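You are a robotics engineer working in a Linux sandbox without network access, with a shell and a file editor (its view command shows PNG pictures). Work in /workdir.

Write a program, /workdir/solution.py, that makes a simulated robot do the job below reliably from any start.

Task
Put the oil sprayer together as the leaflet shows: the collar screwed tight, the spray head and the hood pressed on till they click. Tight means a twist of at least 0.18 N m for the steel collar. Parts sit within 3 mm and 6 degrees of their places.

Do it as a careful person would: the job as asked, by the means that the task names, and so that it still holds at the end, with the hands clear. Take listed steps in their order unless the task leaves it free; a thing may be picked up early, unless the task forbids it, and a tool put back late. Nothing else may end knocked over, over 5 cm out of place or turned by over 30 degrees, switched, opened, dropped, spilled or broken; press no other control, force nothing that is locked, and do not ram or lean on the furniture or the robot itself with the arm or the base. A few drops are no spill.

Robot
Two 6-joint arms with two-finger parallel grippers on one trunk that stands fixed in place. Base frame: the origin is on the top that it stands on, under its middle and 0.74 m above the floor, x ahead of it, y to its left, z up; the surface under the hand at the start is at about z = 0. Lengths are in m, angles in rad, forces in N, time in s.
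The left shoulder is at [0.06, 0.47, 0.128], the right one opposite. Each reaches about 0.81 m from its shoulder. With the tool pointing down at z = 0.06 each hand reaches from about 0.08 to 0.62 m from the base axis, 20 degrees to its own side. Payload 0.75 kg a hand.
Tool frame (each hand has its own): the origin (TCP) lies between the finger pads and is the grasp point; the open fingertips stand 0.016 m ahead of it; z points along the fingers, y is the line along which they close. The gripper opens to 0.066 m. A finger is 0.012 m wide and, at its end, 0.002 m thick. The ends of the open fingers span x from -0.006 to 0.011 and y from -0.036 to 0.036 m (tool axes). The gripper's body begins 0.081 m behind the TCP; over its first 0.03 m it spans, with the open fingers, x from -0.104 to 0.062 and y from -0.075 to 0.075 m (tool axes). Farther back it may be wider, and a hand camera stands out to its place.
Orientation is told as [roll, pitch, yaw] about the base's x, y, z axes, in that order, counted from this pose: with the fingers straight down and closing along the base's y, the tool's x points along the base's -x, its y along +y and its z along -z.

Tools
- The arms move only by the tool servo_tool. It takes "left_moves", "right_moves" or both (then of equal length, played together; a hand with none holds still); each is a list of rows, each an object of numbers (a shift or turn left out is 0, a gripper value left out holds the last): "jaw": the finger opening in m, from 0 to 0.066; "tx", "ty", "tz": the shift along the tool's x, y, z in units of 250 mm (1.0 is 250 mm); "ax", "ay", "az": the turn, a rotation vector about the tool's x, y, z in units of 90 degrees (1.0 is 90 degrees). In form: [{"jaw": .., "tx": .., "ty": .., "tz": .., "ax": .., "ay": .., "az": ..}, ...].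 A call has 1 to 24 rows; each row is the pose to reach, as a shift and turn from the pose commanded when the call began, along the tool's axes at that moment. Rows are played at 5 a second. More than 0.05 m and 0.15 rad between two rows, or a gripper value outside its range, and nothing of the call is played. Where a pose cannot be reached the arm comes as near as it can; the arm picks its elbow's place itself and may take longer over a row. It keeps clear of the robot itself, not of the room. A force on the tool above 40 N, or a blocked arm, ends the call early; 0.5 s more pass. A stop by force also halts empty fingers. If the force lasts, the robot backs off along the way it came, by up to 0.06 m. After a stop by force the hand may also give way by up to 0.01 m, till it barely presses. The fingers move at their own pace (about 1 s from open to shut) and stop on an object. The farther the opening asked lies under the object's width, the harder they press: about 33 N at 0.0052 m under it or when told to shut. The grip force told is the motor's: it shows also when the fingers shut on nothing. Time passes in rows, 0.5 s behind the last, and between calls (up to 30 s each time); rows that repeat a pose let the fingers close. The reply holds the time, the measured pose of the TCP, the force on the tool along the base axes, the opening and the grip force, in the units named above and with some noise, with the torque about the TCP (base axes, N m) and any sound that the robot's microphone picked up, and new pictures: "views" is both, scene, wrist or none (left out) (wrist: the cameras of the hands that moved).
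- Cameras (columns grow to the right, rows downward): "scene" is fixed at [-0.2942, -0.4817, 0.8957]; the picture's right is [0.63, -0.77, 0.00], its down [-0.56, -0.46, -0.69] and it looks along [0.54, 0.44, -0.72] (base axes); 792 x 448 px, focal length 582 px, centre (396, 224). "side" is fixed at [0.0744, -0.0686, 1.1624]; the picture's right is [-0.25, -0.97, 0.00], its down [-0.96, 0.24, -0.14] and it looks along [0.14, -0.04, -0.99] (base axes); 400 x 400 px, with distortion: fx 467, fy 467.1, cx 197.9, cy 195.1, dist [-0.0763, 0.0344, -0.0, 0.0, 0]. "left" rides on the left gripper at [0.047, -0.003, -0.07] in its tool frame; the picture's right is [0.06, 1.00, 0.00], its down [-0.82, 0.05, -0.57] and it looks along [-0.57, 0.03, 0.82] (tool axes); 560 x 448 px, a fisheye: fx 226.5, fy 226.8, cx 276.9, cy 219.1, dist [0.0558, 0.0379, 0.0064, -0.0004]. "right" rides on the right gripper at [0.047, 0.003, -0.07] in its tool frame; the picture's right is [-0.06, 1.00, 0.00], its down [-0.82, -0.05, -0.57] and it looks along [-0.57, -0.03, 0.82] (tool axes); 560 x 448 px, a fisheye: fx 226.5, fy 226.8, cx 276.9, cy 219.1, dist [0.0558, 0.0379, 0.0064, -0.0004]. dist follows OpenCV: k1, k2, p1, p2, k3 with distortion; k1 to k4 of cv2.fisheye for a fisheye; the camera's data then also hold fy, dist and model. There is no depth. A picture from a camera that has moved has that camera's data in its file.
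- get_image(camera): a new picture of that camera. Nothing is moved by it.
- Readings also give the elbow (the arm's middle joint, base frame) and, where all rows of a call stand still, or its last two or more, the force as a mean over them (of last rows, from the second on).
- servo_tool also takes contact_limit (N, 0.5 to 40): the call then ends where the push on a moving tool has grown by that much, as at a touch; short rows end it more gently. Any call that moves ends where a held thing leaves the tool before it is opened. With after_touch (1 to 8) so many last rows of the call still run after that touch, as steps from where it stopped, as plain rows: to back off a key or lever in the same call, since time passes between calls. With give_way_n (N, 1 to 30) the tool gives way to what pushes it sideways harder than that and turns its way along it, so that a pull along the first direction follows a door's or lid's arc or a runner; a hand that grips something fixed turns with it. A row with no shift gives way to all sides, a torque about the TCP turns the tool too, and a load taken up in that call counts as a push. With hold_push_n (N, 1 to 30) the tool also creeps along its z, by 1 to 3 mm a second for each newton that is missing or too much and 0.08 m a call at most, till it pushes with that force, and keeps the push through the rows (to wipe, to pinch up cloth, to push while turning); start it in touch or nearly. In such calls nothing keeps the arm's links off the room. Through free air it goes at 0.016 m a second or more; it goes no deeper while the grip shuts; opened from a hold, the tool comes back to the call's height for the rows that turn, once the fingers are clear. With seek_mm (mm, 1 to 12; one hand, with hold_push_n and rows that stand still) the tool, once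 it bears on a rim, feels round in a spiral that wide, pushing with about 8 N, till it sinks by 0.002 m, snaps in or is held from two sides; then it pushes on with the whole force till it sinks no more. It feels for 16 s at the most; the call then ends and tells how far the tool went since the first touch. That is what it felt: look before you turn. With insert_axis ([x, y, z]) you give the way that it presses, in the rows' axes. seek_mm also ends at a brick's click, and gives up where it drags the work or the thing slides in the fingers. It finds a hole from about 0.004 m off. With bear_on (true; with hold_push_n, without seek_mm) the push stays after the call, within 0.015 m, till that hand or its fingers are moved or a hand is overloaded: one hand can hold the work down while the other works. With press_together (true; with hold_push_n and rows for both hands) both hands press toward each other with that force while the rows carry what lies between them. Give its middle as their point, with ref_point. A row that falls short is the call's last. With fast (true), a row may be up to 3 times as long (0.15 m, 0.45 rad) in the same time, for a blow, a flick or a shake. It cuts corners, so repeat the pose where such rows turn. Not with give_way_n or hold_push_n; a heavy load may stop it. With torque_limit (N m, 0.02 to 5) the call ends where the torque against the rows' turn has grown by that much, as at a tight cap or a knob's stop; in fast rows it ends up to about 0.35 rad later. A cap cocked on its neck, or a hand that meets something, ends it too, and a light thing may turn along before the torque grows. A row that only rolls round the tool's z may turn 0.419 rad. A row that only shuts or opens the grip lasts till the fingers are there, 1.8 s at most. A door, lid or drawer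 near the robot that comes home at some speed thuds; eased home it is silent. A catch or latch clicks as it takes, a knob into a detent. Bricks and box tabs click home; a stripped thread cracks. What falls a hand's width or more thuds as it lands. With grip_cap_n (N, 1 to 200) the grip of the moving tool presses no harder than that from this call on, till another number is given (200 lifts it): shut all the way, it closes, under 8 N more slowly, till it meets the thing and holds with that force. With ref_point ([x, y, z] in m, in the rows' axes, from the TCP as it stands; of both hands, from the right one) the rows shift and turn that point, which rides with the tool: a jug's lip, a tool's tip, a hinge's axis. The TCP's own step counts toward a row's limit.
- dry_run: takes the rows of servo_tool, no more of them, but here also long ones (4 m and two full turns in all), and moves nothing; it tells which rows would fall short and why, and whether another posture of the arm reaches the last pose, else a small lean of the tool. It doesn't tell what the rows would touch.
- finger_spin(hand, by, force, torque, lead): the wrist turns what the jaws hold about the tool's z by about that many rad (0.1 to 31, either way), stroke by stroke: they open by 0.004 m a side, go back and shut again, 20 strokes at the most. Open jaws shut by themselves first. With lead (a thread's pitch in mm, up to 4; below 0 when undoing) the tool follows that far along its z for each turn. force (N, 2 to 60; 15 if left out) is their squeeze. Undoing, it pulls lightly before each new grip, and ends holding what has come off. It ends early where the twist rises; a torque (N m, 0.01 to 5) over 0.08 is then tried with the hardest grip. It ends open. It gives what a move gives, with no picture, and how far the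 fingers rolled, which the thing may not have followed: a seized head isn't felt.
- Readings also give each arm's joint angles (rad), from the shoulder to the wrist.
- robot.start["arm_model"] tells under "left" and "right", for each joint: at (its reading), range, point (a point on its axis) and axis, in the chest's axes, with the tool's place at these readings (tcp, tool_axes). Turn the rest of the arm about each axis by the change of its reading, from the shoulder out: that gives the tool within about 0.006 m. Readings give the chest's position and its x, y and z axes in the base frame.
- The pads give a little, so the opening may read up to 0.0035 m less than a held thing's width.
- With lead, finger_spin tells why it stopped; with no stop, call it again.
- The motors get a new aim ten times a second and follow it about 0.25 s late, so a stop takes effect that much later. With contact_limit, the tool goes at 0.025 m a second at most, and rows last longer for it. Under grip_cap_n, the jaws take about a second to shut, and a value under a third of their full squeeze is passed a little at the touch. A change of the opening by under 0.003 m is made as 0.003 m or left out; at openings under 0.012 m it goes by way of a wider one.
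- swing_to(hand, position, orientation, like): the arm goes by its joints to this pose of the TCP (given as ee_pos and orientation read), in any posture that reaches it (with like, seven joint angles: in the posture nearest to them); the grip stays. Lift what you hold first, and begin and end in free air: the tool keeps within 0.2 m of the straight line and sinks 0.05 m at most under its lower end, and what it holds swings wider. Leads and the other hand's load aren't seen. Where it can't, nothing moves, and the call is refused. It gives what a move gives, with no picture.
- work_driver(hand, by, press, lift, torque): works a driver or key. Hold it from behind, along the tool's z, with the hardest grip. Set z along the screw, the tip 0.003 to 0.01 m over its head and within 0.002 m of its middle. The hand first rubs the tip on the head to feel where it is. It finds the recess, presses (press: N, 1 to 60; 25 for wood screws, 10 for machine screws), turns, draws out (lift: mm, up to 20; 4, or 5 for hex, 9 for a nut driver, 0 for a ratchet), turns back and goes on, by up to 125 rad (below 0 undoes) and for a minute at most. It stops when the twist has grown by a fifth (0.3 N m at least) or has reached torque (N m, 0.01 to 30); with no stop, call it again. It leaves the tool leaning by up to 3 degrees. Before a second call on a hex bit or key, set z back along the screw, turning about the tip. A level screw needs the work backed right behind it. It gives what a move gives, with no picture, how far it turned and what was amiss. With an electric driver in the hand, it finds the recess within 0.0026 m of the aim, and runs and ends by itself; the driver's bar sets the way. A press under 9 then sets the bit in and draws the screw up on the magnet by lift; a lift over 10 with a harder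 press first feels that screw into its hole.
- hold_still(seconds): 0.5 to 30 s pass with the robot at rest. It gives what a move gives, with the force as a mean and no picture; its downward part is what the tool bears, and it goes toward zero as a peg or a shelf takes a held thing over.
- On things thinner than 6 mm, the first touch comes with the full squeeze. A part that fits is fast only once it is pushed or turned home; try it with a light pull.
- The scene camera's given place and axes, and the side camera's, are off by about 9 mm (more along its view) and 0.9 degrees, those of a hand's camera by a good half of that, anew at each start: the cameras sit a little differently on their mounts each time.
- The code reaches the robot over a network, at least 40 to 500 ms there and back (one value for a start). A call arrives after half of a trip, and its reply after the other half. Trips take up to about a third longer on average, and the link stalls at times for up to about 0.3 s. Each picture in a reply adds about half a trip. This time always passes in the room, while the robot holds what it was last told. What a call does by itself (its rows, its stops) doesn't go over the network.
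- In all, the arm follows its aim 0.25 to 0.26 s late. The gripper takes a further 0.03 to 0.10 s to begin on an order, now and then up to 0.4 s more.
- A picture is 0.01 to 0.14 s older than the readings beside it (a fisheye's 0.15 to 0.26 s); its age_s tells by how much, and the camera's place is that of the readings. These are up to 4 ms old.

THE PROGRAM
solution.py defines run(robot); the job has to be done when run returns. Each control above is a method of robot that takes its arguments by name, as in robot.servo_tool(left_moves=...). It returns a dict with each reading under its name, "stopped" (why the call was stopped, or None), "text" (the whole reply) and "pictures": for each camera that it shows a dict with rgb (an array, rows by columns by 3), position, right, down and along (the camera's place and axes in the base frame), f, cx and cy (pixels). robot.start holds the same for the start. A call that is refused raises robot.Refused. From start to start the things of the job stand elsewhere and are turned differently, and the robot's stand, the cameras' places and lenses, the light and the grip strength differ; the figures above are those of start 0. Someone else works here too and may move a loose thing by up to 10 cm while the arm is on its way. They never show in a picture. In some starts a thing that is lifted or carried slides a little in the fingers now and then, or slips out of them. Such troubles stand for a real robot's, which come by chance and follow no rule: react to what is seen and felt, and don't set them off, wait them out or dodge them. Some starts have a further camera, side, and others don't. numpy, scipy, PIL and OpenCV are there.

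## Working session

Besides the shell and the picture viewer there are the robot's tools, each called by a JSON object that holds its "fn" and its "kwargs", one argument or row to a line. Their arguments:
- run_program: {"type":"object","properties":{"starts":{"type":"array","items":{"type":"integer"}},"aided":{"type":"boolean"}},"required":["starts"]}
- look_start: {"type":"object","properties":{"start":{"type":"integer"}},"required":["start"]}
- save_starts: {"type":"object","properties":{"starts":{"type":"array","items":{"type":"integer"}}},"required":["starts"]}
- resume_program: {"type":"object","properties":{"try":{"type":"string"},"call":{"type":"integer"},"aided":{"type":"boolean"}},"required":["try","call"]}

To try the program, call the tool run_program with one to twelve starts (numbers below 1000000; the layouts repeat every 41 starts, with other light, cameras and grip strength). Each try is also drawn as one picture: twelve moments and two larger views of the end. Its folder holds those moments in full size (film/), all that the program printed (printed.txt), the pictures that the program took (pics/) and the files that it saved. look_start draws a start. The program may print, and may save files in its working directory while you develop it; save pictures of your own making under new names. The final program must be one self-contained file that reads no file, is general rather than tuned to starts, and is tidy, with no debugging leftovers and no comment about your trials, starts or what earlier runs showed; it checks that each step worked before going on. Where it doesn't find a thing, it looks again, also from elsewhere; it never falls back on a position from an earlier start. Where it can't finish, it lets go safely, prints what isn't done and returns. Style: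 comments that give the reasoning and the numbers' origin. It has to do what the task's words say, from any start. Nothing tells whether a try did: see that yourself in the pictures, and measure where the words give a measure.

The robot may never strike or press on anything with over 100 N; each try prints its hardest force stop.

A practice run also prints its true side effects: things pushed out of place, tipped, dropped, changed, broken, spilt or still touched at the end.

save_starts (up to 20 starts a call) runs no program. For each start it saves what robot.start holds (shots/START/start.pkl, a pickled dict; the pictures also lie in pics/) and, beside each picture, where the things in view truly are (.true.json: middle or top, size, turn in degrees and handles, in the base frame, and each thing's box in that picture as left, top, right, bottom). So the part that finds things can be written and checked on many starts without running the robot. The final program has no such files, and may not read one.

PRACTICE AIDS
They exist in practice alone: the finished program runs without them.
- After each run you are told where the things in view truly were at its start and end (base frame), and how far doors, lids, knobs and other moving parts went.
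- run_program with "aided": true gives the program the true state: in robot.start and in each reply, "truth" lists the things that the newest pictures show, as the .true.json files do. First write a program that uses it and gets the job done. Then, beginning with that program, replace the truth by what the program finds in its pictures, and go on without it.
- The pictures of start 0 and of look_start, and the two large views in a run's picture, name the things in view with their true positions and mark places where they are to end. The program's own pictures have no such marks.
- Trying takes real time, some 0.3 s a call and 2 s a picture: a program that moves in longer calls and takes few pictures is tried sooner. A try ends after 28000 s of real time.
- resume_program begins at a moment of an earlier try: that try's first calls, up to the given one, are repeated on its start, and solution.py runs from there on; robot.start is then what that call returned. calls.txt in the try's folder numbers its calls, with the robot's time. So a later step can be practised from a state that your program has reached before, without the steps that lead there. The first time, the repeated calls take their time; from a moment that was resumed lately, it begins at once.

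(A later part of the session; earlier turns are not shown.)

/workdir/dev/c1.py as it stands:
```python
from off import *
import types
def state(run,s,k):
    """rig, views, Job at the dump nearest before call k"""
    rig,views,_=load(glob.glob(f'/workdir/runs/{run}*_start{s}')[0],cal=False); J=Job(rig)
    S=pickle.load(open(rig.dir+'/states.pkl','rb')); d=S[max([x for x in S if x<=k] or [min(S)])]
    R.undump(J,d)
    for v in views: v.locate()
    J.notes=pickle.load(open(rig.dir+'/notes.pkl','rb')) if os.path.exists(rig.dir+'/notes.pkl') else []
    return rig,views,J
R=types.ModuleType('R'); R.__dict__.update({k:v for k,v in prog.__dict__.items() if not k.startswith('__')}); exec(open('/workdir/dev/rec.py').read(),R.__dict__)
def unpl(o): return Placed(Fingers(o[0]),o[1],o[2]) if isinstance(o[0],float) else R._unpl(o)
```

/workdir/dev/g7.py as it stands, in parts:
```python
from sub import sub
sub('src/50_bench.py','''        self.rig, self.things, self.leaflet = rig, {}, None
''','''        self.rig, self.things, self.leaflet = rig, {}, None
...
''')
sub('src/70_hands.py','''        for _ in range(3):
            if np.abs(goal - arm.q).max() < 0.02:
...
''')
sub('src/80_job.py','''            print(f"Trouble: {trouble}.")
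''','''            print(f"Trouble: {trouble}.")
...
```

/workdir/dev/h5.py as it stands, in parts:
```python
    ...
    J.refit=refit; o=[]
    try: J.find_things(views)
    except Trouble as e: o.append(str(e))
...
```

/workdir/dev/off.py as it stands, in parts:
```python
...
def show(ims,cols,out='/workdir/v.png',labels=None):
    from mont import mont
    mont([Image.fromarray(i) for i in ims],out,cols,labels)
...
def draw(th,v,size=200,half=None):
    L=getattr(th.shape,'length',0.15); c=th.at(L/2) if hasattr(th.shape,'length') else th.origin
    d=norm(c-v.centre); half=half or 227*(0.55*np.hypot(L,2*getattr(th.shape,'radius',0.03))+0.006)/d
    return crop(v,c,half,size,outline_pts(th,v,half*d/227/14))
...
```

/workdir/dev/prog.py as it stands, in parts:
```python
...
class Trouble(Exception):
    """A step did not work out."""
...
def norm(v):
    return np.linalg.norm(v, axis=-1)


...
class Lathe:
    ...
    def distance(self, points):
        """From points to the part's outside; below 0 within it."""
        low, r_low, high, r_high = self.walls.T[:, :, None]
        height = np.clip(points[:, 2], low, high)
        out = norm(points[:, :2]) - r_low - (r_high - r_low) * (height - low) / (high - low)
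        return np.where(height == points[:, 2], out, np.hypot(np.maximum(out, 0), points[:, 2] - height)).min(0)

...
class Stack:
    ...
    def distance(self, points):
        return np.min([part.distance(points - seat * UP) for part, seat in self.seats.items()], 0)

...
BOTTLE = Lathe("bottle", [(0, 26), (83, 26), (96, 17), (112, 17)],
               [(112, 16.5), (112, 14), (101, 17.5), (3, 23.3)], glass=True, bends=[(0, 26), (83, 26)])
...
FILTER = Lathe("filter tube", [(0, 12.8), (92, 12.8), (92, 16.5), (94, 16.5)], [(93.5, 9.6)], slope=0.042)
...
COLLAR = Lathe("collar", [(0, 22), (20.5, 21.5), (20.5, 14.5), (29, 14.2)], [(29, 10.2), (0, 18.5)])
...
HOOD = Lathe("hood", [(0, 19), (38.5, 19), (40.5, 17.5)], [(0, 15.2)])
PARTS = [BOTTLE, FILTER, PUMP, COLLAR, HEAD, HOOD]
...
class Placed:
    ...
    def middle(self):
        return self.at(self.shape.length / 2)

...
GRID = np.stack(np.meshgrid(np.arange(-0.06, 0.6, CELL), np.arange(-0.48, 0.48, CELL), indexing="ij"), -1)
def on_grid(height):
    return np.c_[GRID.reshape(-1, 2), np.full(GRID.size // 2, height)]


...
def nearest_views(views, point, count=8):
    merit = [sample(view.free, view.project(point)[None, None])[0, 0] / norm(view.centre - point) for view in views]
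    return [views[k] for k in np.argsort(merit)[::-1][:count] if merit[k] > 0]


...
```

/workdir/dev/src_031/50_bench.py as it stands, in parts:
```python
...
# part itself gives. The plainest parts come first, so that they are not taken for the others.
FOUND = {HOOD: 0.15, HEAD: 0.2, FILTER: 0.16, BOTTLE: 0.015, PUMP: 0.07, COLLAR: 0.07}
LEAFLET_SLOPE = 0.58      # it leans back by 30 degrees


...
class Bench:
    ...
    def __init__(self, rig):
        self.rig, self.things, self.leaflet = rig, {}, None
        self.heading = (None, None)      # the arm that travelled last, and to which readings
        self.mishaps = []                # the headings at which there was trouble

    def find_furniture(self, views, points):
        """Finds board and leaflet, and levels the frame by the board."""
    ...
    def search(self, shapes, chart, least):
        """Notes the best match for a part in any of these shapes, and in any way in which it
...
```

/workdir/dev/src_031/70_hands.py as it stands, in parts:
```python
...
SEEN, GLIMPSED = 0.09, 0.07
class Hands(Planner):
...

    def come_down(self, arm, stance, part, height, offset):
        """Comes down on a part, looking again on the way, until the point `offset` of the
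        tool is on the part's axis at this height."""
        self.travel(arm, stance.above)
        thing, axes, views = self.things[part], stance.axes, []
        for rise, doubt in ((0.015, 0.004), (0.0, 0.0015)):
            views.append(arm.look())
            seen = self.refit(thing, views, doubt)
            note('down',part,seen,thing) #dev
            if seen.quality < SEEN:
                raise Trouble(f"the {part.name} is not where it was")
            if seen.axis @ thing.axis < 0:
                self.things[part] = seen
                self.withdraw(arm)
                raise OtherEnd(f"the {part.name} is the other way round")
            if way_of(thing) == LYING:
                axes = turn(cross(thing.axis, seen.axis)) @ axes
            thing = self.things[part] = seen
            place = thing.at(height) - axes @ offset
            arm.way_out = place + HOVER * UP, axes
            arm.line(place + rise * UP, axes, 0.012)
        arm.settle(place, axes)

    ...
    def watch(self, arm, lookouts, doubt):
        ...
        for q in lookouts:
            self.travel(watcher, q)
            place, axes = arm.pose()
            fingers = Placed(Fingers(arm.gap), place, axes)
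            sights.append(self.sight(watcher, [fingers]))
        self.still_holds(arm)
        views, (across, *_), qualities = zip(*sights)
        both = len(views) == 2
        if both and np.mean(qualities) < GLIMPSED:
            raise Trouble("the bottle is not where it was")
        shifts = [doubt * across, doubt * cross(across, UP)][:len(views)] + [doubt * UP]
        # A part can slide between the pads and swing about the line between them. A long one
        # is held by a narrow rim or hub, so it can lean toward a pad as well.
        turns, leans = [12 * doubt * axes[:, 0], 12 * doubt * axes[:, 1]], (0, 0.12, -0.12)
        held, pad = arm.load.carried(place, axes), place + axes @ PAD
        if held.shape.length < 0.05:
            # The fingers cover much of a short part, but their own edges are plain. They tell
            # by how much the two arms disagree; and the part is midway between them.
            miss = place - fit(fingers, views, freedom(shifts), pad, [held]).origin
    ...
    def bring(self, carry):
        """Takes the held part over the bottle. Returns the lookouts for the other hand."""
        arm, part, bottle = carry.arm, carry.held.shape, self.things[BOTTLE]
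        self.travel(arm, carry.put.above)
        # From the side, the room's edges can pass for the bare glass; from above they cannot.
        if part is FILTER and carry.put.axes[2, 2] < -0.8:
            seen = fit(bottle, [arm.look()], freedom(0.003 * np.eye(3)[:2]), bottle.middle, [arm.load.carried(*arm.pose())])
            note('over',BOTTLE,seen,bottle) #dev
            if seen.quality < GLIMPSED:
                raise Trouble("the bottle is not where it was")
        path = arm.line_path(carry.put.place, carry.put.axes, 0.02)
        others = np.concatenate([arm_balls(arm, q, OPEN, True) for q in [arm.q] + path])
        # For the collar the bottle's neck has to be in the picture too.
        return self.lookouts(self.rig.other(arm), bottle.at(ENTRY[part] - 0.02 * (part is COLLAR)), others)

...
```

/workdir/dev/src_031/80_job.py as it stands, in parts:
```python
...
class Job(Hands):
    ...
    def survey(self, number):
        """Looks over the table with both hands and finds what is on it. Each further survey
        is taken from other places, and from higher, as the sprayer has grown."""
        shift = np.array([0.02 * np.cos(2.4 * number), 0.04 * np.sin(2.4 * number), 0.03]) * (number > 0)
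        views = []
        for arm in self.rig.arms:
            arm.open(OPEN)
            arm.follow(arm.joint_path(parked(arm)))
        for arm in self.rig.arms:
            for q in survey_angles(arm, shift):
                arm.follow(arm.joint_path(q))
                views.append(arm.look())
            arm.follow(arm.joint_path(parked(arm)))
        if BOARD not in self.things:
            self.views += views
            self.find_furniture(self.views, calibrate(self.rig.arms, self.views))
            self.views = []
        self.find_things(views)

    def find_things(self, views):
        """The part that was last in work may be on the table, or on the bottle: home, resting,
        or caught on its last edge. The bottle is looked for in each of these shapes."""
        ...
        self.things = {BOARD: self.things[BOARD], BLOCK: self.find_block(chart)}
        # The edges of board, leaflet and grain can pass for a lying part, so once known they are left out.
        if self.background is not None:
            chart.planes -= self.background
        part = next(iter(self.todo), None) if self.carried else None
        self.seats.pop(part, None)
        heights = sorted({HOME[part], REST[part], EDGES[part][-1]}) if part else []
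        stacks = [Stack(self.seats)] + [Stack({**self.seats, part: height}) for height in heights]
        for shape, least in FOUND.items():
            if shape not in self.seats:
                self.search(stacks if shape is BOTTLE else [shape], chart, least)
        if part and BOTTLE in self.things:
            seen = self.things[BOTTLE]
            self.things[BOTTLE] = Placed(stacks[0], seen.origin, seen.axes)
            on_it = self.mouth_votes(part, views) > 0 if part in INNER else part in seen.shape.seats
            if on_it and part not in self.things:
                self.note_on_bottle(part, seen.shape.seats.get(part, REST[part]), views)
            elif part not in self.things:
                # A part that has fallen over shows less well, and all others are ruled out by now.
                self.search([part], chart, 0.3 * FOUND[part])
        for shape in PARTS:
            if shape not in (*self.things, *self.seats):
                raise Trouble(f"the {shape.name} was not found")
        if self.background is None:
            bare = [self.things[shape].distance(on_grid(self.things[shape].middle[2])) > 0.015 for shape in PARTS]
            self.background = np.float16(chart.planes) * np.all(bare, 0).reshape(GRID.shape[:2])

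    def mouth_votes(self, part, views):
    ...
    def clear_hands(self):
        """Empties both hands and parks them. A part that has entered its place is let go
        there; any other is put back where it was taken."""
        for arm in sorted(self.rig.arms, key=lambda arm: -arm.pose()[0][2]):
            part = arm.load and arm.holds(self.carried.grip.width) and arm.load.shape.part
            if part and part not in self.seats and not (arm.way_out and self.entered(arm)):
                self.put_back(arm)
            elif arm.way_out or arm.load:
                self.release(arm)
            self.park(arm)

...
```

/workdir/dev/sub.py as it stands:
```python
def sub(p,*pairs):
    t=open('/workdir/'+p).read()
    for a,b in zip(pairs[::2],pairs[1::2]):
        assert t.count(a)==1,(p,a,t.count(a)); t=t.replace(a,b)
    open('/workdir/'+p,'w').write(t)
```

```bash
cd /workdir/dev; (timeout 1500 python3 h5.py 0 > /tmp/a.txt 2>&1 &  timeout 1500 python3 h5.py 1 > /tmp/b.txt 2>&1; wait); cat /tmp/a.txt /tmp/b.txt | sort -n
```

```text
 0 010 0 bo 0.06/0.00  tu 0.45/0.04  pu 0.26/0.03  co 0.16/0.09  he 0.59/0.21  ho 0.55/0.06 
 0 027 123 bo 0.09/0.00  tu 0.46/0.04  pu 0.29/0.02  co 0.13/0.07  he 0.61/0.23  ho 0.56/0.06 
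 1 010 1 bo 0.10/0.00  tu 0.48/0.05  pu 0.23/0.03  co 0.18/0.07  he 0.69/0.22  ho 0.49/0.08 
 1 027 124 bo 0.09/0.00  tu 0.59/0.03  pu 0.29/0.03  co 0.16/0.08  he 0.72/0.23  ho 0.51/0.08 
 2 027 125 bo 0.12/0.00  tu 0.42/0.05  pu 0.16/0.04  co 0.17/0.09  he 0.70/0.25  ho 0.49/0.06 
 2 028 125 bo 0.12/0.00  tu 0.41/0.04  pu 0.16/0.04  co 0.16/0.10  he 0.69/0.26  ho 0.48/0.07 
 3 027 126 bo 0.07/0.00  tu 0.61/0.06  pu 0.25/0.03  co 0.18/0.09  he 0.65/0.22  ho 0.56/0.08 
 3 028 126 bo 0.07/0.00  tu 0.65/0.06  pu 0.26/0.04  co 0.18/0.09  he 0.66/0.22  ho 0.58/0.08 
 4 027 127 bo 0.08/0.00  tu 0.63/0.04  pu 0.25/0.02  co 0.13/0.06  he 0.66/0.29  ho 0.62/0.10 
 5 027 128 bo 0.08/0.00  tu 0.57/0.04  pu 0.31/0.03  co 0.16/0.08  he 0.57/0.19  ho 0.57/0.06 
 6 010 6 bo 0.05/0.00  tu 0.50/0.07  pu 0.24/0.04  co 0.19/0.10  he 0.47/0.12  ho 0.31/0.06 
 6 027 129 bo 0.11/0.00  tu 0.65/0.06  pu 0.28/0.03  co 0.15/0.08  he 0.65/0.20  ho 0.60/0.07 
 7 030 130 bo 0.05/0.00  tu 0.32/0.05  pu 0.25/0.03  co 0.17/0.08  he 0.56/0.19  ho 0.37/0.08 
 8 030 131 bo 0.05/0.00  tu 0.54/0.06  pu 0.22/0.03  co 0.20/0.10  he 0.62/0.18  ho 0.53/0.08 
 9 010 9 bo 0.03/0.00  tu 0.44/0.05  pu 0.23/0.04  co 0.19/0.09  he 0.53/0.23  ho 0.56/0.07 
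 9 030 132 bo 0.06/0.00  tu 0.54/0.04  pu 0.28/0.02  co 0.14/0.08  he 0.58/0.23  ho 0.58/0.07 
10 010 10 bo 0.07/0.00  tu 0.69/0.67! pu 0.24/0.03  co 0.19/0.07  he 0.59/0.22  ho 0.51/0.05 
10 030 133 bo 0.05/0.01  tu 0.60/0.53!WRONG pu 0.23/0.04  co 0.18/0.08  he 0.53/0.18  ho 0.53/0.07 
10 031 133 bo 0.06/0.01  tu 0.57/0.54!WRONG pu 0.21/0.03  co 0.19/0.09  he 0.48/0.18  ho 0.53/0.07 
11 031 134 bo 0.08/0.00  tu 0.56/0.05  pu 0.22/0.03  co 0.11/0.06  he 0.56/0.19  ho 0.57/0.07 
12 031 135 bo 0.07/0.00  tu 0.54/0.05  pu 0.30/0.03  co 0.17/0.08  he 0.66/0.22  ho 0.63/0.06 
13 031 136 bo 0.03/0.00  tu 0.41/0.05  pu 0.22/0.04  co 0.14/0.05  he 0.36/0.13  ho 0.59/0.06 
14 010 14 bo 0.06/0.00  tu 0.58/0.04  pu 0.30/0.03  co 0.17/0.08  he 0.49/0.24  ho 0.55/0.06 
14 030 137 bo 0.06/0.00  tu 0.64/0.04  pu 0.35/0.02  co 0.17/0.09  he 0.49/0.24  ho 0.60/0.07 
14 031 137 bo 0.06/0.00  tu 0.61/0.04  pu 0.31/0.02  co 0.17/0.11  he 0.51/0.23  ho 0.58/0.07 
15 010 15 bo 0.03/0.00  tu 0.25/0.07  pu 0.19/0.04  co 0.14/0.11! he 0.47/0.20  ho 0.33/0.07 
15 030 138 bo 0.09/0.00  tu 0.27/0.04  pu 0.22/0.03  co 0.15/0.10! he 0.51/0.19  ho 0.50/0.07 
16 031 139 bo 0.05/0.00  tu 0.49/0.07  pu 0.19/0.03  co 0.18/0.10  he 0.55/0.18  ho 0.57/0.08 
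17 031 140 bo 0.03/0.00  tu 0.42/0.05  pu 0.31/0.04  co 0.17/0.09  he 0.45/0.15  ho 0.42/0.07 
18 022 100 bo 0.07/0.00  tu 0.44/0.06  pu 0.26/0.04  co 0.17/0.08  he 0.62/0.18  ho 0.50/0.09 
18 029 100 bo 0.07/0.00  tu 0.47/0.06  pu 0.25/0.03  co 0.18/0.08  he 0.63/0.20  ho 0.51/0.08 
19 022 101 bo 0.11/0.00  tu 0.48/0.04  pu 0.18/0.04  co 0.19/0.08  he 0.65/0.24  ho 0.59/0.08 
20 022 102 bo 0.06/0.01  tu 0.41/0.06  pu 0.12/0.04  co 0.13/0.09! he 0.58/0.21  ho 0.50/0.07 
20 029 102 bo 0.06/0.01  tu 0.44/0.05  pu 0.13/0.04  co 0.13/0.08  he 0.57/0.22  ho 0.52/0.08 
21 022 103 bo 0.08/0.00  tu 0.42/0.05  pu 0.23/0.03  co 0.17/0.07  he 0.58/0.16  ho 0.52/0.08 
21 029 103 bo 0.08/0.00  tu 0.43/0.04  pu 0.23/0.03  co 0.17/0.06  he 0.59/0.17  ho 0.53/0.08 
22 022 104 bo 0.08/0.00  tu 0.50/0.05  pu 0.33/0.04  co 0.19/0.07  he 0.57/0.18  ho 0.61/0.06 
22 029 104 bo 0.08/0.00  tu 0.48/0.05  pu 0.32/0.04  co 0.19/0.08  he 0.58/0.19  ho 0.61/0.07 
23 022 105 bo 0.08/0.00  tu 0.50/0.05  pu 0.25/0.03  co 0.15/0.04  he 0.59/0.27  ho 0.51/0.07 
23 029 105 bo 0.08/0.01  tu 0.49/0.05  pu 0.26/0.03  co 0.14/0.03  he 0.56/0.26  ho 0.52/0.07 
24 023 106 bo 0.08/0.00  tu 0.56/0.04  pu 0.26/0.03  co 0.14/0.05  he 0.61/0.20  ho 0.61/0.09 
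25 023 107 bo 0.04/0.00  tu 0.46/0.06  pu 0.23/0.04  co 0.17/0.09  he 0.51/0.19  ho 0.58/0.08 
25 024 107 bo 0.04/0.00  tu 0.46/0.06  pu 0.23/0.04  co 0.17/0.09  he 0.51/0.19  ho 0.58/0.08 
25 025 107 bo 0.04/0.00  tu 0.46/0.06  pu 0.23/0.04  co 0.17/0.09  he 0.51/0.19  ho 0.58/0.08 
25 026 107 bo 0.04/0.00  tu 0.46/0.05  pu 0.23/0.04  co 0.17/0.09  he 0.51/0.20  ho 0.60/0.07 
26 010 26 bo 0.06/0.00  tu 0.31/0.06  pu 0.21/0.03  co 0.16/0.09  he 0.65/0.19  ho 0.54/0.08 
26 023 108 bo 0.07/0.00  tu 0.20/0.04  pu 0.24/0.03  co 0.16/0.07  he 0.61/0.16  ho 0.47/0.09 
27 010 27 bo 0.10/0.00  tu 0.21/0.06  pu 0.24/0.04  co 0.11/0.05  he 0.64/0.24  ho 0.46/0.05 
27 023 109 bo 0.09/0.00  tu 0.28/0.05  pu 0.26/0.03  co 0.18/0.09  he 0.71/0.24  ho 0.55/0.08 
28 010 28 bo 0.07/0.00  tu 0.48/0.05  pu 0.31/0.04  co 0.17/0.06  he 0.46/0.21  ho 0.56/0.07 
28 023 110 bo 0.08/0.00  tu 0.52/0.05  pu 0.24/0.04  co 0.12/0.05  he 0.47/0.22  ho 0.52/0.08 
29 023 111 bo 0.06/0.00  tu 0.48/0.06  pu 0.30/0.04  co 0.14/0.07  he 0.54/0.17  ho 0.56/0.07 
30 023 112 bo 0.02/0.00  tu 0.29/0.06  pu 0.21/0.03  co 0.14/0.04  he 0.49/0.16  ho 0.16/0.07 
30 026 112 bo 0.03/0.00  tu 0.31/0.06  pu 0.19/0.04  co 0.15/0.04  he 0.47/0.15  ho 0.19/0.08 
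31 026 113 bo 0.10/0.00  tu 0.59/0.06  pu 0.28/0.03  co 0.15/0.06  he 0.64/0.27  ho 0.58/0.08 
32 023 114 bo 0.04/0.01  tu 0.23/0.06  pu 0.18/0.04  co 0.13/0.09! he 0.51/0.16  ho 0.42/0.09 
32 026 114 bo 0.04/0.00  tu 0.22/0.06  pu 0.19/0.04  co 0.14/0.09! he 0.54/0.18  ho 0.40/0.09 
33 023 115 bo 0.10/0.00  tu 0.58/0.05  pu 0.31/0.04  co 0.14/0.04  he 0.43/0.15  ho 0.51/0.05 
34 010 34 bo 0.08/0.00  tu 0.48/0.05  pu 0.21/0.02  co 0.19/0.06  he 0.64/0.19  ho 0.55/0.07 
34 023 116 bo 0.08/0.00  tu 0.44/0.05  pu 0.19/0.03  co 0.18/0.07  he 0.63/0.21  ho 0.52/0.08 
34 028 116 bo 0.07/0.00  tu 0.45/0.05  pu 0.19/0.03  co 0.18/0.06  he 0.62/0.21  ho 0.50/0.08 
35 023 117 bo 0.09/0.00  tu 0.38/0.07  pu 0.19/0.03  co 0.14/0.05  he 0.40/0.09  ho 0.53/0.09 
36 026 118 bo 0.05/0.00  tu 0.60/0.04  pu 0.32/0.03  co 0.17/0.07  he 0.63/0.17  ho 0.53/0.06 
37 026 119 bo 0.08/0.00  tu 0.38/0.08  pu 0.19/0.04  co 0.17/0.07  he 0.58/0.17  ho 0.53/0.07 
38 010 38 bo 0.09/0.00  tu 0.46/0.08  pu 0.27/0.04  co 0.15/0.05  he 0.52/0.18  ho 0.53/0.06 
38 026 120 bo 0.11/0.00  tu 0.45/0.06  pu 0.24/0.03  co 0.16/0.07  he 0.60/0.21  ho 0.57/0.06 
39 026 121 bo 0.08/0.00  tu 0.57/0.08  pu 0.25/0.04  co 0.12/0.06  he 0.45/0.13  ho 0.54/0.06 
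39 028 121 bo 0.07/0.00  tu 0.55/0.08  pu 0.24/0.04  co 0.13/0.06  he 0.44/0.13  ho 0.52/0.05 
40 027 122 bo 0.07/0.00  tu 0.59/0.06  pu 0.29/0.04  co 0.21/0.08  he 0.69/0.22  ho 0.60/0.12 
```

```bash
cd /workdir/dev; cat > t8.py <<'E'
from c1 import *
ims=[];lab=[]
for run,s,p in (('026',112,HOOD),('026',112,BOTTLE),('023',108,FILTER)):
    rig,views,J=state(run,s,0); th=J.things[p]; print(th.origin)
    for v in nearest_views(views[:20],th.middle): ims.append(draw(th,v,200)); lab.append(f'{s} {v.k}')
show(ims,8,labels=lab)
E
python3 t8.py
```

```text
[ 0.3576 -0.1542  0.0115]
[ 0.3084 -0.233   0.0126]
[0.4426 0.0181 0.0139]
```

View /workdir/v.png

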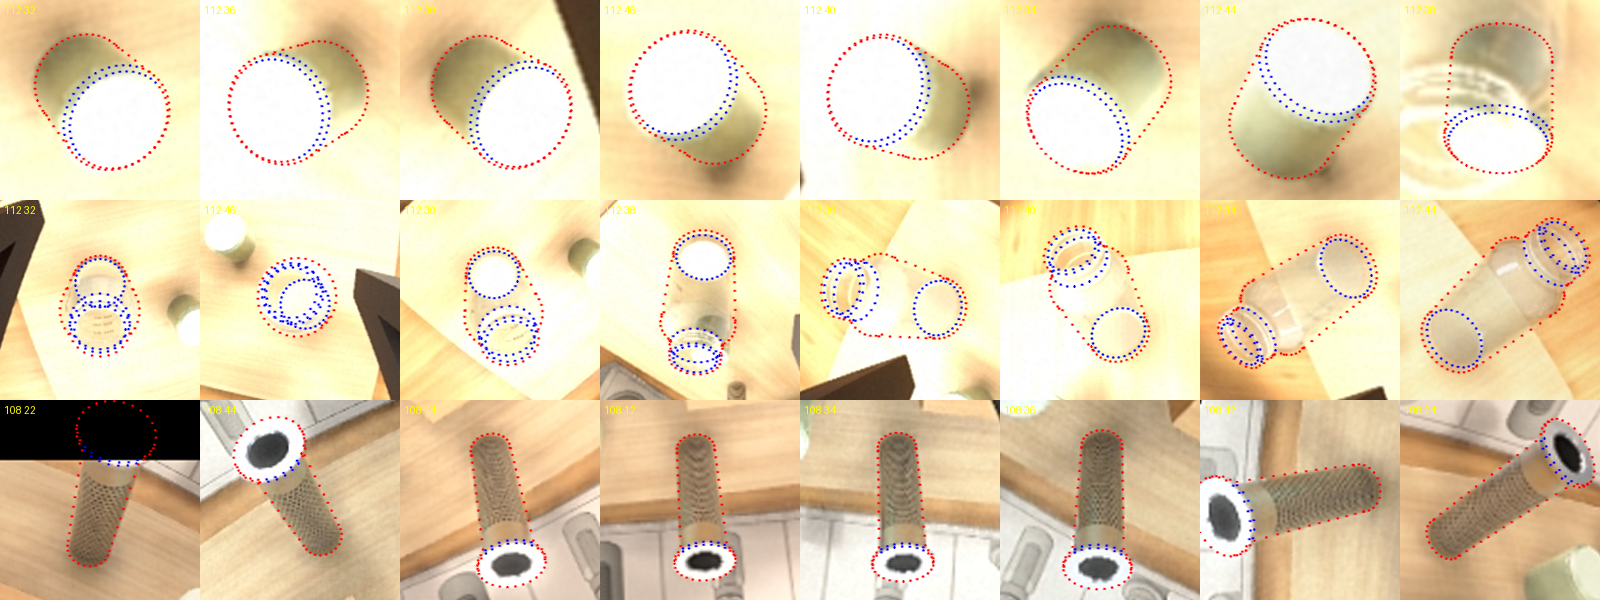

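```bash
cd /workdir; for t in "down hood" "down bottle" "down collar" "down pump" "down filter tube" "down spray head" "set bottle" "set hood" "set collar" "set pump" "set spray head" "set filter tube" "watch2 hood" "watch2 collar" "watch2 pump" "watch2 filter tube"; do echo -n "$t: "; grep -h "\] $t q" runs/02[2-9]*/out.txt runs/03*/out.txt | sed -E 's/.* q (-?[0-9.]+).*/\1/' | sort -n | head -12 | tr '\n' ' '; echo; done
cd dev; python3 - <<'E'
from sub import sub
sub('src/80_job.py',
'''        self.find_things(views)

    def find_things(self, views):
''','''        self.find_things(views, again=number > 0)

    def find_things(self, views, again):
''',
'''        for shape, least in FOUND.items():
            if shape not in self.seats:
                self.search(stacks if shape is BOTTLE else [shape], chart, least)
        if part and BOTTLE in self.things:
''','''
        def missing():
            return [shape for shape in FOUND if shape not in (*self.things, *self.seats)]

        def look_for(shapes, share):
            for shape in shapes:
                self.search(stacks if shape is BOTTLE else [shape], chart, share * FOUND[shape])

        look_for(missing(), 1.0)
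        if self.background is None and not missing():
            bare = [self.things[shape].distance(on_grid(self.things[shape].middle[2])) > 0.015 for shape in PARTS]
            self.background = np.float16(chart.planes) * np.all(bare, 0).reshape(GRID.shape[:2])
        # What stands in glare or has fallen over shows less well. On looking again a fainter
        # match will do, now that the places of all that is plain are ruled out.
        look_for([shape for shape in missing() if again and shape is not part], FAINT)
        if part and BOTTLE in self.things:
''',
'''                # A part that has fallen over shows less well, and all others are ruled out by now.
                self.search([part], chart, 0.3 * FOUND[part])
        for shape in PARTS:
            if shape not in (*self.things, *self.seats):
                raise Trouble(f"the {shape.name} was not found")
        if self.background is None:
            bare = [self.things[shape].distance(on_grid(self.things[shape].middle[2])) > 0.015 for shape in PARTS]
            self.background = np.float16(chart.planes) * np.all(bare, 0).reshape(GRID.shape[:2])
''','''                look_for([part], FAINT)
        if missing():
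            raise Trouble(f"the {missing()[0].name} was not found")
''')
sub('src/50_bench.py','''PUMP: 0.07, COLLAR: 0.07}
''','''PUMP: 0.07, COLLAR: 0.07}
FAINT = 0.3      # the share of that merit which the grain of bare wood seldom reaches
''')
E
sed -i 's/J.find_things(views)/J.find_things(views,False)/' h5.py; grep -l "find_things" *.py
```

```text
down hood: 0.02 0.03 0.03 0.04 0.05 0.05 0.14 0.14 0.17 0.19 0.20 0.20 
down bottle: 0.02 0.02 0.02 0.11 0.11 0.12 0.12 0.13 0.14 0.14 0.14 0.14 
down collar: 0.01 0.02 0.02 0.02 0.02 0.03 0.18 0.18 0.19 0.19 0.19 0.19 
down pump: 0.27 0.29 0.30 0.31 0.32 0.32 0.33 0.33 0.33 0.34 0.34 0.34 
down filter tube: 0.08 0.09 0.10 0.10 0.12 0.21 0.25 0.29 0.30 0.30 0.31 0.38 
down spray head: 0.03 0.18 0.23 0.24 0.25 0.27 0.27 0.28 0.28 0.28 0.29 0.30 
set bottle: 0.14 0.14 0.15 0.15 0.15 0.15 0.15 0.16 0.16 0.16 0.16 0.16 
set hood: 
set collar: 
set pump: 
set spray head: 0.07 0.30 0.31 0.33 0.35 0.40 0.42 0.51 
set filter tube: 
watch2 hood: 0.16 0.17 0.17 0.19 0.20 0.20 0.20 0.21 0.22 0.22 0.23 0.23 
watch2 collar: 0.08 0.09 0.10 0.11 0.13 0.13 0.14 0.14 0.14 0.14 0.15 0.15 
watch2 pump: 0.15 0.15 0.16 0.18 0.18 0.18 0.18 0.18 0.18 0.18 0.19 0.19 
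watch2 filter tube: 0.11 0.13 0.13 0.13 0.14 0.14 0.15 0.15 0.15 0.15 0.15 0.15 
e9.py
f17.py
g8.py
h5.py
h9.py
prog.py
```

```bash
cd /workdir; grep -E "\] (watch2 collar q 0\.(0|1[0-3])|down filter tube q 0\.(0|1)|down hood q 0\.(0|1)|set spray head q 0\.0|watch2 filter tube q 0.1[0-3])" runs/02[2-9]*/out.txt runs/03*/out.txt | cut -c1-150
```

```text
runs/022_start102/out.txt:[325] down hood q 0.04 [-2.8  3.1 -0.2] tilt 0.0
runs/022_start102/out.txt:[327] down hood q 0.02 [ 0.  -0.  -0.2] tilt 0.0
runs/022_start103/out.txt:[282] down hood q 0.03 [-0.2 -1.7  0.2] tilt 0.0
runs/022_start103/out.txt:[284] down hood q 0.03 [3. 1. 1.] tilt 0.0
runs/022_start105/out.txt:[262] set spray head q 0.07 [-4.6  2.4 -1.2] tilt 2.5
runs/023_start107/out.txt:[199] watch2 collar q 0.11 [0.3 2.7 0.6] tilt 0.4
runs/023_start107/out.txt:[396] down hood q 0.05 [-0.8  1.1  0.8] tilt 0.0
runs/023_start109/out.txt:[235] down hood q 0.05 [-9.  -0.1  0.5] tilt 0.0
runs/023_start112/out.txt:[235] down hood q 0.17 [-1.1 -0.1  1.3] tilt 0.0
runs/023_start115/out.txt:[66] watch2 filter tube q 0.13 [1.7 1.  0.4] tilt 0.7
runs/023_start116/out.txt:[99] watch2 filter tube q 0.13 [-1.5  2.5 -0.1] tilt 0.3
runs/025_start107/out.txt:[204] watch2 collar q 0.13 [0.  1.  0.1] tilt 3.0
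runs/025_start107/out.txt:[254] watch2 collar q 0.09 [-0.1  0.4 -1.1] tilt 2.4
runs/025_start107/out.txt:[286] watch2 collar q 0.10 [0.3 2.7 0.9] tilt 1.6
runs/025_start107/out.txt:[305] watch2 collar q 0.08 [-0.2 -2.  -2.4] tilt 1.2
runs/027_start125/out.txt:[99] watch2 filter tube q 0.13 [ 0.5 -0.1 -1.5] tilt 0.4
runs/029_start100/out.txt:[125] down filter tube q 0.08 [-0.8 -2.1 -0.9] tilt 5.2
runs/029_start100/out.txt:[171] down filter tube q 0.09 [ 0.3 -2.4 -0.5] tilt 3.4
runs/029_start100/out.txt:[173] down filter tube q 0.10 [-0.1 -0.4  0.1] tilt 0.6
runs/029_start103/out.txt:[165] down filter tube q 0.12 [-3.8  0.9 -1.7] tilt 6.1
runs/029_start103/out.txt:[167] down filter tube q 0.10 [ 0.5 -0.1 -0.1] tilt 0.5
runs/029_start103/out.txt:[306] watch2 collar q 0.13 [-0.2 -0.5  1.4] tilt 1.9
runs/029_start103/out.txt:[476] down hood q 0.19 [-33.5   7.2  -0.5] tilt 0.4
runs/029_start103/out.txt:[478] down hood q 0.14 [ 1.8 -0.2  0.3] tilt 0.8
runs/029_start103/out.txt:[588] down hood q 0.14 [1.5 0.3 0. ] tilt 1.4
runs/030_start133/out.txt:[85] watch2 filter tube q 0.11 [-4.3 -0.5  1.4] tilt 2.6
```

```bash
cd /workdir/dev; python3 - <<'E'
from sub import sub
sub('src/70_hands.py',
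'''    def come_down(self, arm, stance, part, height, offset):
''','''    def confirm(self, thing, quality, least):
        """Checks that a close look shows a thing at its place. Where it was missed before, a
        survey has found it since; so it merely shows badly, and half the quality will do."""
        if quality < least * (0.5 if any(norm(thing.middle - spot) < 0.006 for spot in self.missed) else 1):
            self.missed.append(thing.middle)
            raise Trouble(f"the {thing.shape.name} is not seen at its place")

    def come_down(self, arm, stance, part, height, offset):
''',
'''            if seen.quality < SEEN:
                raise Trouble(f"the {part.name} is not where it was")
''','''            self.confirm(thing, seen.quality, SEEN)
''',
'''        if seen.quality < SEEN:
            raise Trouble(f"the {part.name} did not stay where it was set down")
''','''        self.confirm(self.things[part], seen.quality, SEEN)
''',
'''        if both and np.mean(qualities) < GLIMPSED:
            raise Trouble("the bottle is not where it was")
''','''        if both:
            self.confirm(self.things[BOTTLE], np.mean(qualities), GLIMPSED)
''',
'''            if seen.quality < GLIMPSED:
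                raise Trouble("the bottle is not where it was")
''','''            self.confirm(bottle, seen.quality, GLIMPSED)
''')
sub('src/50_bench.py','''        self.mishaps = []                # the headings at which there was trouble
''','''        self.mishaps = []                # the headings at which there was trouble
        self.missed = []                 # the places at which a close look has missed a thing
''')
sub('src/80_job.py','''there; any other is put back where it was taken."""''','''there; any other is set down on the board."""''')
E
cd ..; python3 build.py dev/rec.py dev/main.py; cat dev/fault.py
```

```text
# practice only: drops parts on purpose, to try the recovery
_take=Job.take; _rng=None; _left=None
def take(self,carry):
    global _rng,_left
    if _rng is None:
        _rng=np.random.default_rng(int(REC.start['pictures']['scene']['rgb'].sum())); _left=[FILTER]+[PARTS[k] for k in _rng.choice([2,3,4,5],2,replace=False)]
    _take(self,carry); part=carry.held.shape.part; arm=carry.arm
    if part in _left:
        _left.remove(part); spot=list(self.free_spots(part,3))[_rng.integers(3)]
        for _ in range(60):
            tilt=_rng.uniform(0.5,1.3); axes=rz(_rng.uniform(0,6.28))@ry(tilt); goal=Placed(part,spot+(0.012+part.radius+part.length/2*np.cos(tilt))*UP-part.length/2*axes[:,2],axes)
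            s=self.stance(arm,tool_poses(goal,arm.load),arm.opening+0.01)
            if s.cost<5: break
        else: return
        self.travel(arm,s.above); arm.way_out=arm.pose(); arm.line(s.place,s.axes,0.012); self.release(arm); say('FAULT dropped',part.name,spot)
        raise Trouble('dropped on purpose')
Job.take=take
```

{"fn": "run_program", "kwargs": {
  "starts": [141,142,143,144,145,146,147]
}}

```text
start 141: the program ran to its end; ended at 665 s after 297 calls; force stops 0; side effects: none; picture: runs/032_start141/film.png
truly, at the start (base frame, m): glass sprayer bottle middle [0.268, -0.1, 0.068], turned -90.0 degrees; steel filter tube middle [0.365, -0.006, 0.059], turned -45.0 degrees; white spray pump middle [0.384, -0.148, 0.024], turned 106.0 degrees; steel collar middle [0.373, -0.219, 0.027], turned -54.0 degrees; green spray head middle [0.217, -0.041, 0.022], turned 70.0 degrees; pale green hood middle [0.358, -0.287, 0.032], turned -101.0 degrees; drying block middle [0.308, 0.065, 0.032], turned -90.0 degrees; small maple board middle [0.308, -0.1, 0.006], turned -90.0 degrees; oil sprayer leaflet middle [0.571, -0.088, 0.133], turned -90.0 degrees
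truly, at the end (base frame, m): glass sprayer bottle middle [0.21, 0.023, 0.068], turned -74.0 degrees; steel filter tube middle [0.21, 0.023, 0.079], turned -25.0 degrees; white spray pump middle [0.21, 0.023, 0.098], turned -139.0 degrees; steel collar middle [0.21, 0.023, 0.125], turned -168.0 degrees; green spray head middle [0.21, 0.023, 0.157], turned 131.0 degrees; pale green hood middle [0.21, 0.023, 0.152], turned -57.0 degrees; small maple board middle [0.308, -0.1, 0.006], turned -90.0 degrees; drying block middle [0.308, 0.065, 0.032], turned -90.0 degrees
The oil sprayer is put together.

start 142: the program ran to its end; ended at 666 s after 277 calls; force stops 0; side effects: none; picture: runs/032_start142/film.png
truly, at the start (base frame, m): glass sprayer bottle middle [0.27, -0.06, 0.068], turned -91.0 degrees; steel filter tube middle [0.368, 0.062, 0.059], turned 121.0 degrees; white spray pump middle [0.384, 0.161, 0.024], turned -161.0 degrees; steel collar middle [0.386, -0.18, 0.027], turned 72.0 degrees; green spray head middle [0.171, 0.01, 0.022], turned -141.0 degrees; pale green hood middle [0.354, -0.023, 0.032], turned -97.0 degrees; drying block middle [0.308, 0.165, 0.032], turned -90.0 degrees; small maple board middle [0.308, 0.0, 0.006], turned -90.0 degrees; oil sprayer leaflet middle [0.572, -0.021, 0.133], turned -88.0 degrees
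truly, at the end (base frame, m): glass sprayer bottle middle [0.269, -0.036, 0.068], turned -106.0 degrees; steel filter tube middle [0.269, -0.036, 0.079], turned 104.0 degrees; white spray pump middle [0.269, -0.036, 0.098], turned 28.0 degrees; steel collar middle [0.269, -0.036, 0.125], turned 78.0 degrees; green spray head middle [0.269, -0.036, 0.157], turned 159.0 degrees; pale green hood middle [0.269, -0.036, 0.152], turned -68.0 degrees; drying block middle [0.308, 0.165, 0.032], turned -90.0 degrees
The oil sprayer is put together.

start 143: the program ran to its end; ended at 692 s after 274 calls; force stops 0; side effects: none; picture: runs/032_start143/film.png
truly, at the start (base frame, m): glass sprayer bottle middle [0.261, -0.009, 0.068], turned 105.0 degrees; steel filter tube middle [0.308, 0.175, 0.064], turned -90.0 degrees; white spray pump middle [0.344, 0.295, 0.024], turned -4.0 degrees; steel collar middle [0.407, 0.074, 0.027], turned -107.0 degrees; green spray head middle [0.18, -0.093, 0.022], turned 22.0 degrees; pale green hood middle [0.339, 0.071, 0.032], turned -97.0 degrees; drying block middle [0.308, 0.215, 0.032], turned -90.0 degrees; small maple board middle [0.308, 0.05, 0.006], turned -90.0 degrees; oil sprayer leaflet middle [0.577, 0.05, 0.133], turned -88.0 degrees
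truly, at the end (base frame, m): glass sprayer bottle middle [0.261, -0.009, 0.068], turned 105.0 degrees; steel filter tube middle [0.261, -0.009, 0.079], turned -126.0 degrees; white spray pump middle [0.261, -0.009, 0.098], turned -162.0 degrees; steel collar middle [0.261, -0.009, 0.125], turned -26.0 degrees; green spray head middle [0.261, -0.009, 0.157], turned 83.0 degrees; pale green hood middle [0.261, -0.009, 0.152], turned -96.0 degrees; drying block middle [0.307, 0.215, 0.032], turned -90.0 degrees; small maple board middle [0.308, 0.05, 0.006], turned -90.0 degrees
The oil sprayer is put together.

start 144: the program ran to its end; ended at 710 s after 287 calls; force stops 0; side effects: none; picture: runs/032_start144/film.png
truly, at the start (base frame, m): glass sprayer bottle middle [0.318, -0.05, 0.068], turned -90.0 degrees; steel filter tube middle [0.452, 0.094, 0.059], turned 77.0 degrees; white spray pump middle [0.416, -0.033, 0.023], turned 57.0 degrees; steel collar middle [0.333, -0.267, 0.027], turned 42.0 degrees; green spray head middle [0.274, -0.212, 0.022], turned -176.0 degrees; pale green hood middle [0.43, -0.261, 0.032], turned -125.0 degrees; drying block middle [0.358, 0.115, 0.032], turned -90.0 degrees; small maple board middle [0.358, -0.05, 0.006], turned -90.0 degrees; oil sprayer leaflet middle [0.621, -0.055, 0.133], turned -93.0 degrees
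truly, at the end (base frame, m): glass sprayer bottle middle [0.26, -0.045, 0.068], turned -90.0 degrees; steel filter tube middle [0.26, -0.045, 0.079], turned 61.0 degrees; white spray pump middle [0.26, -0.045, 0.098], turned -149.0 degrees; steel collar middle [0.26, -0.045, 0.125], turned 105.0 degrees; green spray head middle [0.26, -0.045, 0.157], turned -159.0 degrees; pale green hood middle [0.26, -0.045, 0.152], turned -109.0 degrees; drying block middle [0.358, 0.115, 0.032], turned -90.0 degrees
The oil sprayer is put together.

start 145: the program ran to its end; ended at 674 s after 284 calls; force stops 0; side effects: none; picture: runs/032_start145/film.png
truly, at the start (base frame, m): glass sprayer bottle middle [0.22, -0.165, 0.068], turned -88.0 degrees; steel filter tube middle [0.298, 0.149, 0.059], turned 71.0 degrees; white spray pump middle [0.285, 0.022, 0.023], turned -21.0 degrees; steel collar middle [0.301, -0.084, 0.027], turned 136.0 degrees; green spray head middle [0.136, 0.085, 0.022], turned 176.0 degrees; pale green hood middle [0.349, -0.004, 0.032], turned -85.0 degrees; drying block middle [0.248, 0.165, 0.032], turned -89.0 degrees; small maple board middle [0.252, 0.0, 0.006], turned -89.0 degrees; oil sprayer leaflet middle [0.521, 0.015, 0.133], turned -93.0 degrees
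truly, at the end (base frame, m): glass sprayer bottle middle [0.197, 0.018, 0.068], turned -95.0 degrees; steel filter tube middle [0.196, 0.019, 0.079], turned 85.0 degrees; white spray pump middle [0.196, 0.018, 0.098], turned 175.0 degrees; steel collar middle [0.197, 0.018, 0.125], turned 91.0 degrees; green spray head middle [0.196, 0.018, 0.157], turned -34.0 degrees; pale green hood middle [0.197, 0.018, 0.152], turned -117.0 degrees; drying block middle [0.248, 0.165, 0.032], turned -89.0 degrees
The oil sprayer is put together.

start 146: the program ran to its end; ended at 722 s after 301 calls; force stops 0; side effects: none; picture: runs/032_start146/film.png
truly, at the start (base frame, m): glass sprayer bottle middle [0.268, -0.154, 0.068], turned 55.0 degrees; steel filter tube middle [0.408, 0.116, 0.059], turned 97.0 degrees; white spray pump middle [0.394, 0.188, 0.023], turned -14.0 degrees; steel collar middle [0.397, -0.166, 0.027], turned 171.0 degrees; green spray head middle [0.132, -0.181, 0.01], turned -140.0 degrees; pale green hood middle [0.317, -0.237, 0.032], turned -132.0 degrees; small maple board middle [0.308, -0.05, 0.006], turned -90.0 degrees; oil sprayer leaflet middle [0.579, -0.052, 0.133], turned -89.0 degrees
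truly, at the end (base frame, m): glass sprayer bottle middle [0.208, 0.022, 0.068], turned 41.0 degrees; steel filter tube middle [0.207, 0.022, 0.079], turned 95.0 degrees; white spray pump middle [0.208, 0.022, 0.098], turned 5.0 degrees; steel collar middle [0.208, 0.022, 0.125], turned 108.0 degrees; green spray head middle [0.208, 0.022, 0.157], turned 114.0 degrees; pale green hood middle [0.208, 0.022, 0.152], turned -101.0 degrees; drying block middle [0.308, 0.115, 0.032], turned -90.0 degrees; herb rub tin middle [0.038, 0.715, 0.012], turned -79.0 degrees; small maple board middle [0.308, -0.05, 0.006], turned -90.0 degrees
The oil sprayer is put together.

start 147: the program ran to its end; ended at 769 s after 339 calls; force stops 0; side effects: none; picture: runs/032_start147/film.png
truly, at the start (base frame, m): glass sprayer bottle middle [0.27, -0.139, 0.068], turned -10.0 degrees; steel filter tube middle [0.338, -0.09, 0.059], turned 47.0 degrees; white spray pump middle [0.359, 0.187, 0.023], turned 38.0 degrees; steel collar middle [0.341, -0.2, 0.027], turned 2.0 degrees; green spray head middle [0.182, -0.129, 0.022], turned -157.0 degrees; pale green hood middle [0.345, -0.28, 0.032], turned 25.0 degrees; drying block middle [0.308, 0.115, 0.032], turned -90.0 degrees; small maple board middle [0.308, -0.05, 0.006], turned -90.0 degrees; oil sprayer leaflet middle [0.565, -0.056, 0.133], turned -89.0 degrees
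truly, at the end (base frame, m): glass sprayer bottle middle [0.211, -0.009, 0.068], turned -12.0 degrees; steel filter tube middle [0.21, -0.009, 0.079], turned 49.0 degrees; steel collar middle [0.211, -0.009, 0.125], turned -70.0 degrees; green spray head middle [0.211, -0.01, 0.157], turned -151.0 degrees; pale green hood middle [0.211, -0.009, 0.152], turned 16.0 degrees; drying block middle [0.308, 0.115, 0.032], turned -90.0 degrees; small maple board middle [0.308, -0.05, 0.006], turned -90.0 degrees
Trouble: the spray head is not seen at its place.
The oil sprayer is put together.
```

```bash
cd /workdir; python3 dev/sum.py 032; grep -h "watch2 spray" runs/032*/out.txt; grep -h "real time" runs/032*/out.txt; grep -B3 -A8 TROUBLE runs/032_start147/out.txt | cut -c1-200
```

```text
start141 min sight [0.06, 0.07, 0.07] over ['0.17'] 
   filter: w0.30/0.3 L-0(16N) off0.7 sf L-3(16N) L+1(17N) L+0 L+0 L+1 L+1 
   pump: w0.27/1.6 off0.4 L-1 L+0 L+0 L+0 L+0 L-1 L+1 
   collar: w0.15/1.0 neck0.17[0.2,-0.3,0.,] L-4 off1.1 L+2 L-2 L+0 L+0(18N) stop@12.60 t0.12 t0.3 t0.32 t0.36 t0.42 t0.46 
   spray: w0.28/1.7 L-1 sf off0.8 sf L-1 P12T@134.8 
   hood: w0.25/0.9 L-3 off0.3 sf L-1(16N) L+1(14N) sf L-1 P12T@119.8
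start142 min sight [0.09, 0.12, 0.12] over ['0.17'] 
   filter: w0.28/1.8 L-0(14N) off0.7 sf L-5(22N) L+3 L+1 L-0 L-3 
   pump: w0.27/1.4 L-2 off0.2 L+1 L-1 L-0 L+2 L+1 L-2 L+0 
   collar: w0.16/2.1 neck0.15[-0.,0.,0.] L-2(19N) off0.2 L+2 L-1 L+1 L+1 stop@12.61 t0.21 t0.24 t0.33 t0.37 t0.46 
   spray: w0.26/2.8 L-2 off0.1 L+1 P12T@136.2 
   hood: w0.32/1.3 L-2 off1.0 L-0 L-0(21N) L-1 P12T@119.4
start143 min sight [0.03, 0.05, 0.09] over ['0.14'] 
   filter: w0.22/1.8 L-2(21N) off0.8 L+2(16N) L+1 L-1 L-0(16N) L+1 L-1 
   pump: w0.23/17.2 L-2(14N) off0.2 sf L-2 L-1(17N) L+2 L+1 L+0 L+0 L-1 
   collar: w0.18/1.8 neck0.13[0.1,0.2,0.,] L-2(16N) off2.2 w0.13/3.3 neck0.16[0.7,2.,0.,] L-0 off1.2 L+0 L-2 L+0 L+1 stop@12.69 t0.1 t0.33 t0.41 t0.45 t0.47 
   spray: w0.21/2.1 L-3(20N) off0.4 L+0 P12T@135.2 
   hood: w0.28/0.6 L+1 off0.9 L-3 L+0(17N) sf L-1(18N) P12T@118.5
start144 min sight [0.07, 0.09, 0.1] over ['0.23'] 
   filter: w0.27/0.8 L-2(16N) off0.7 sf L+0 L+0(16N) L+2 L-1 L+0 L+1 
   pump: w0.21/1.7 L+0 off1.1 sf L+0 L-0 L+0 L+1 L-1 L+2 L+0 
   collar: w0.11/2.0 neck0.15[0.5,0.1,0.,] L-3 off0.7 L+3 L+0 L-1 L+1 stop@12.67 t0.19 t0.32 t0.5 
   spray: w0.27/1.9 L-0(15N) off0.9 L-0 P12T@135.3 
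   hood: sf w0.19/0.7 L-3 sf off0.6 L+2 L-1 L+1 P12T@116.1
start145 min sight [0.05, 0.09, 0.11] over ['0.13'] 
   filter: w0.27/0.4 L-1 off0.3 L-1 L+1 L-2(17N) L+2 L+1 L+0 
   pump: w0.23/1.0 L-1 off0.7 L+0 L+1 L-1 L-1 L+2 L-2 L+2 
   collar: w0.17/3.0 neck0.12[-0.3,-0.5,0.,] L-1 off0.2 L+1 L+1 L-3 stop@12.80 t0.14 t0.22 t0.29 t0.34 t0.38 t0.34 t0.36 t0.43 t0.43 t0.44 t0.48 
   spray: w0.16/0.2 L-4 off1.2 L+2 P12T@136.1 
   hood: w0.21/0.8 L+1 off1.0 L-3 L+1 L+0 P12T@120.1
start146 min sight [0.06, 0.06, 0.08] over ['0.17'] 
   filter: w0.24/0.4 L-1 off0.7 L+1(15N) L-1(16N) L+0(14N) L+0 L-1 L+0 
   pump: w0.25/2.7 L-5 off0.5 L+1 L-2 L+1 L-0 L-0 L+1 L-1 
   collar: w0.17/1.8 neck0.14[-0.2,0.3,0.,] L-6 off0.4 sf L-1 L-2(20N) L-0 L+1(19N) stop@12.70 t0.2 t0.36 t0.37 t0.5 
   spray: w0.12/1.3 L+1 off0.1 L+1(17N) P12T@132.1 
   hood: w0.18/1.4 L-6 off0.2 L+2 L+2 L-1 L-1 P12T@119.8
start147 min sight [0.04, 0.04, 0.08] over ['0.13'] 
   filter: w0.26/0.3 L-0 off1.2 L+0 L+0 L+0 L-0 L+1 L+1 
   pump: w0.18/2.7 L+1 sf off1.1 L-2 L-1 L+1 L+0 L+0 L-1 L+0 
   collar: sf w0.20/2.5 neck0.11[0.2,0.5,0.,] L-1(20N) off0.3 L+0 L-2 L+1 L+2 stop@12.62 t0.07 t0.39 t0.44 t0.47 
   spray: 
   ![226] TROUBLE the spray head is not seen at its place 
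   spray: w0.29/0.7 L-1 off0.6 L+1 P12T@135. 
   hood: w0.35/0.1 sf off0.6 L-1(21N) L+1(20N) L+1 P12T@116.9
[233] watch2 spray head q 0.28 [-0.5  0.2 -2.2] tilt 1.7
[233] watch2 spray head q 0.26 [-0.3 -0.5  1. ] tilt 2.8
[220] watch2 spray head q 0.21 [-0.9  0.8 -1.4] tilt 2.1
[233] watch2 spray head q 0.27 [0.5 0.4 1.2] tilt 1.9
[234] watch2 spray head q 0.16 [-0.1  0.2  0.9] tilt 0.2
[249] watch2 spray head q 0.12 [-0.6  0.3 -4.6] tilt 1.3
[287] watch2 spray head q 0.29 [-0.6 -0.5  1.3] tilt 0.7
[297] real time 1033 MB 337
[277] real time 1041 MB 338
[274] real time 1164 MB 334
[287] real time 1151 MB 336
[284] real time 1187 MB 335
[301] real time 1204 MB 332
[339] real time 1134 MB 354
[215] twist 0.47
[221] mount spray head cost 1.6 right 0.0125 [ 0.  0. -1.]
[226] down spray head q 0.08 [-4.6  2.2 -0.1] tilt 0.0
[226] TROUBLE the spray head is not seen at its place
[269] search hood merit 0.542 ('standing', array([ 0.346 , -0.2789,  0.0334]), 0.51, dict_values([]))
[269] search spray head merit 0.593 ('standing', array([ 0.2254, -0.1776,  0.022 ]), 0.51, dict_values([]))
[269] search bottle merit 0.084 ('standing', array([ 0.2112, -0.0081,  0.0846]), 0.15, dict_values([0.0, 0.02, 0.027, 0.0985]))
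[269] bottle [(np.float64(2.1), None), (np.float64(5.8), array([ 0.2118, -0.0082])), (np.float64(6.1), array([0.2124, 0.0306])), (np.float64(5.8), array([ 0.2513, -0.0078])), (np.float64(6.0), array([
[269] mount spray head cost 1.3 right 0.0125 [ 0.  0. -1.]
[272] down spray head q 0.42 [0.3 0.7 0.3] tilt 0.0
[274] down spray head q 0.44 [-0.3 -0.   0. ] tilt 0.0
[278] gripped right p [ 227.6 -174.3   35.2] gap 19.6
```

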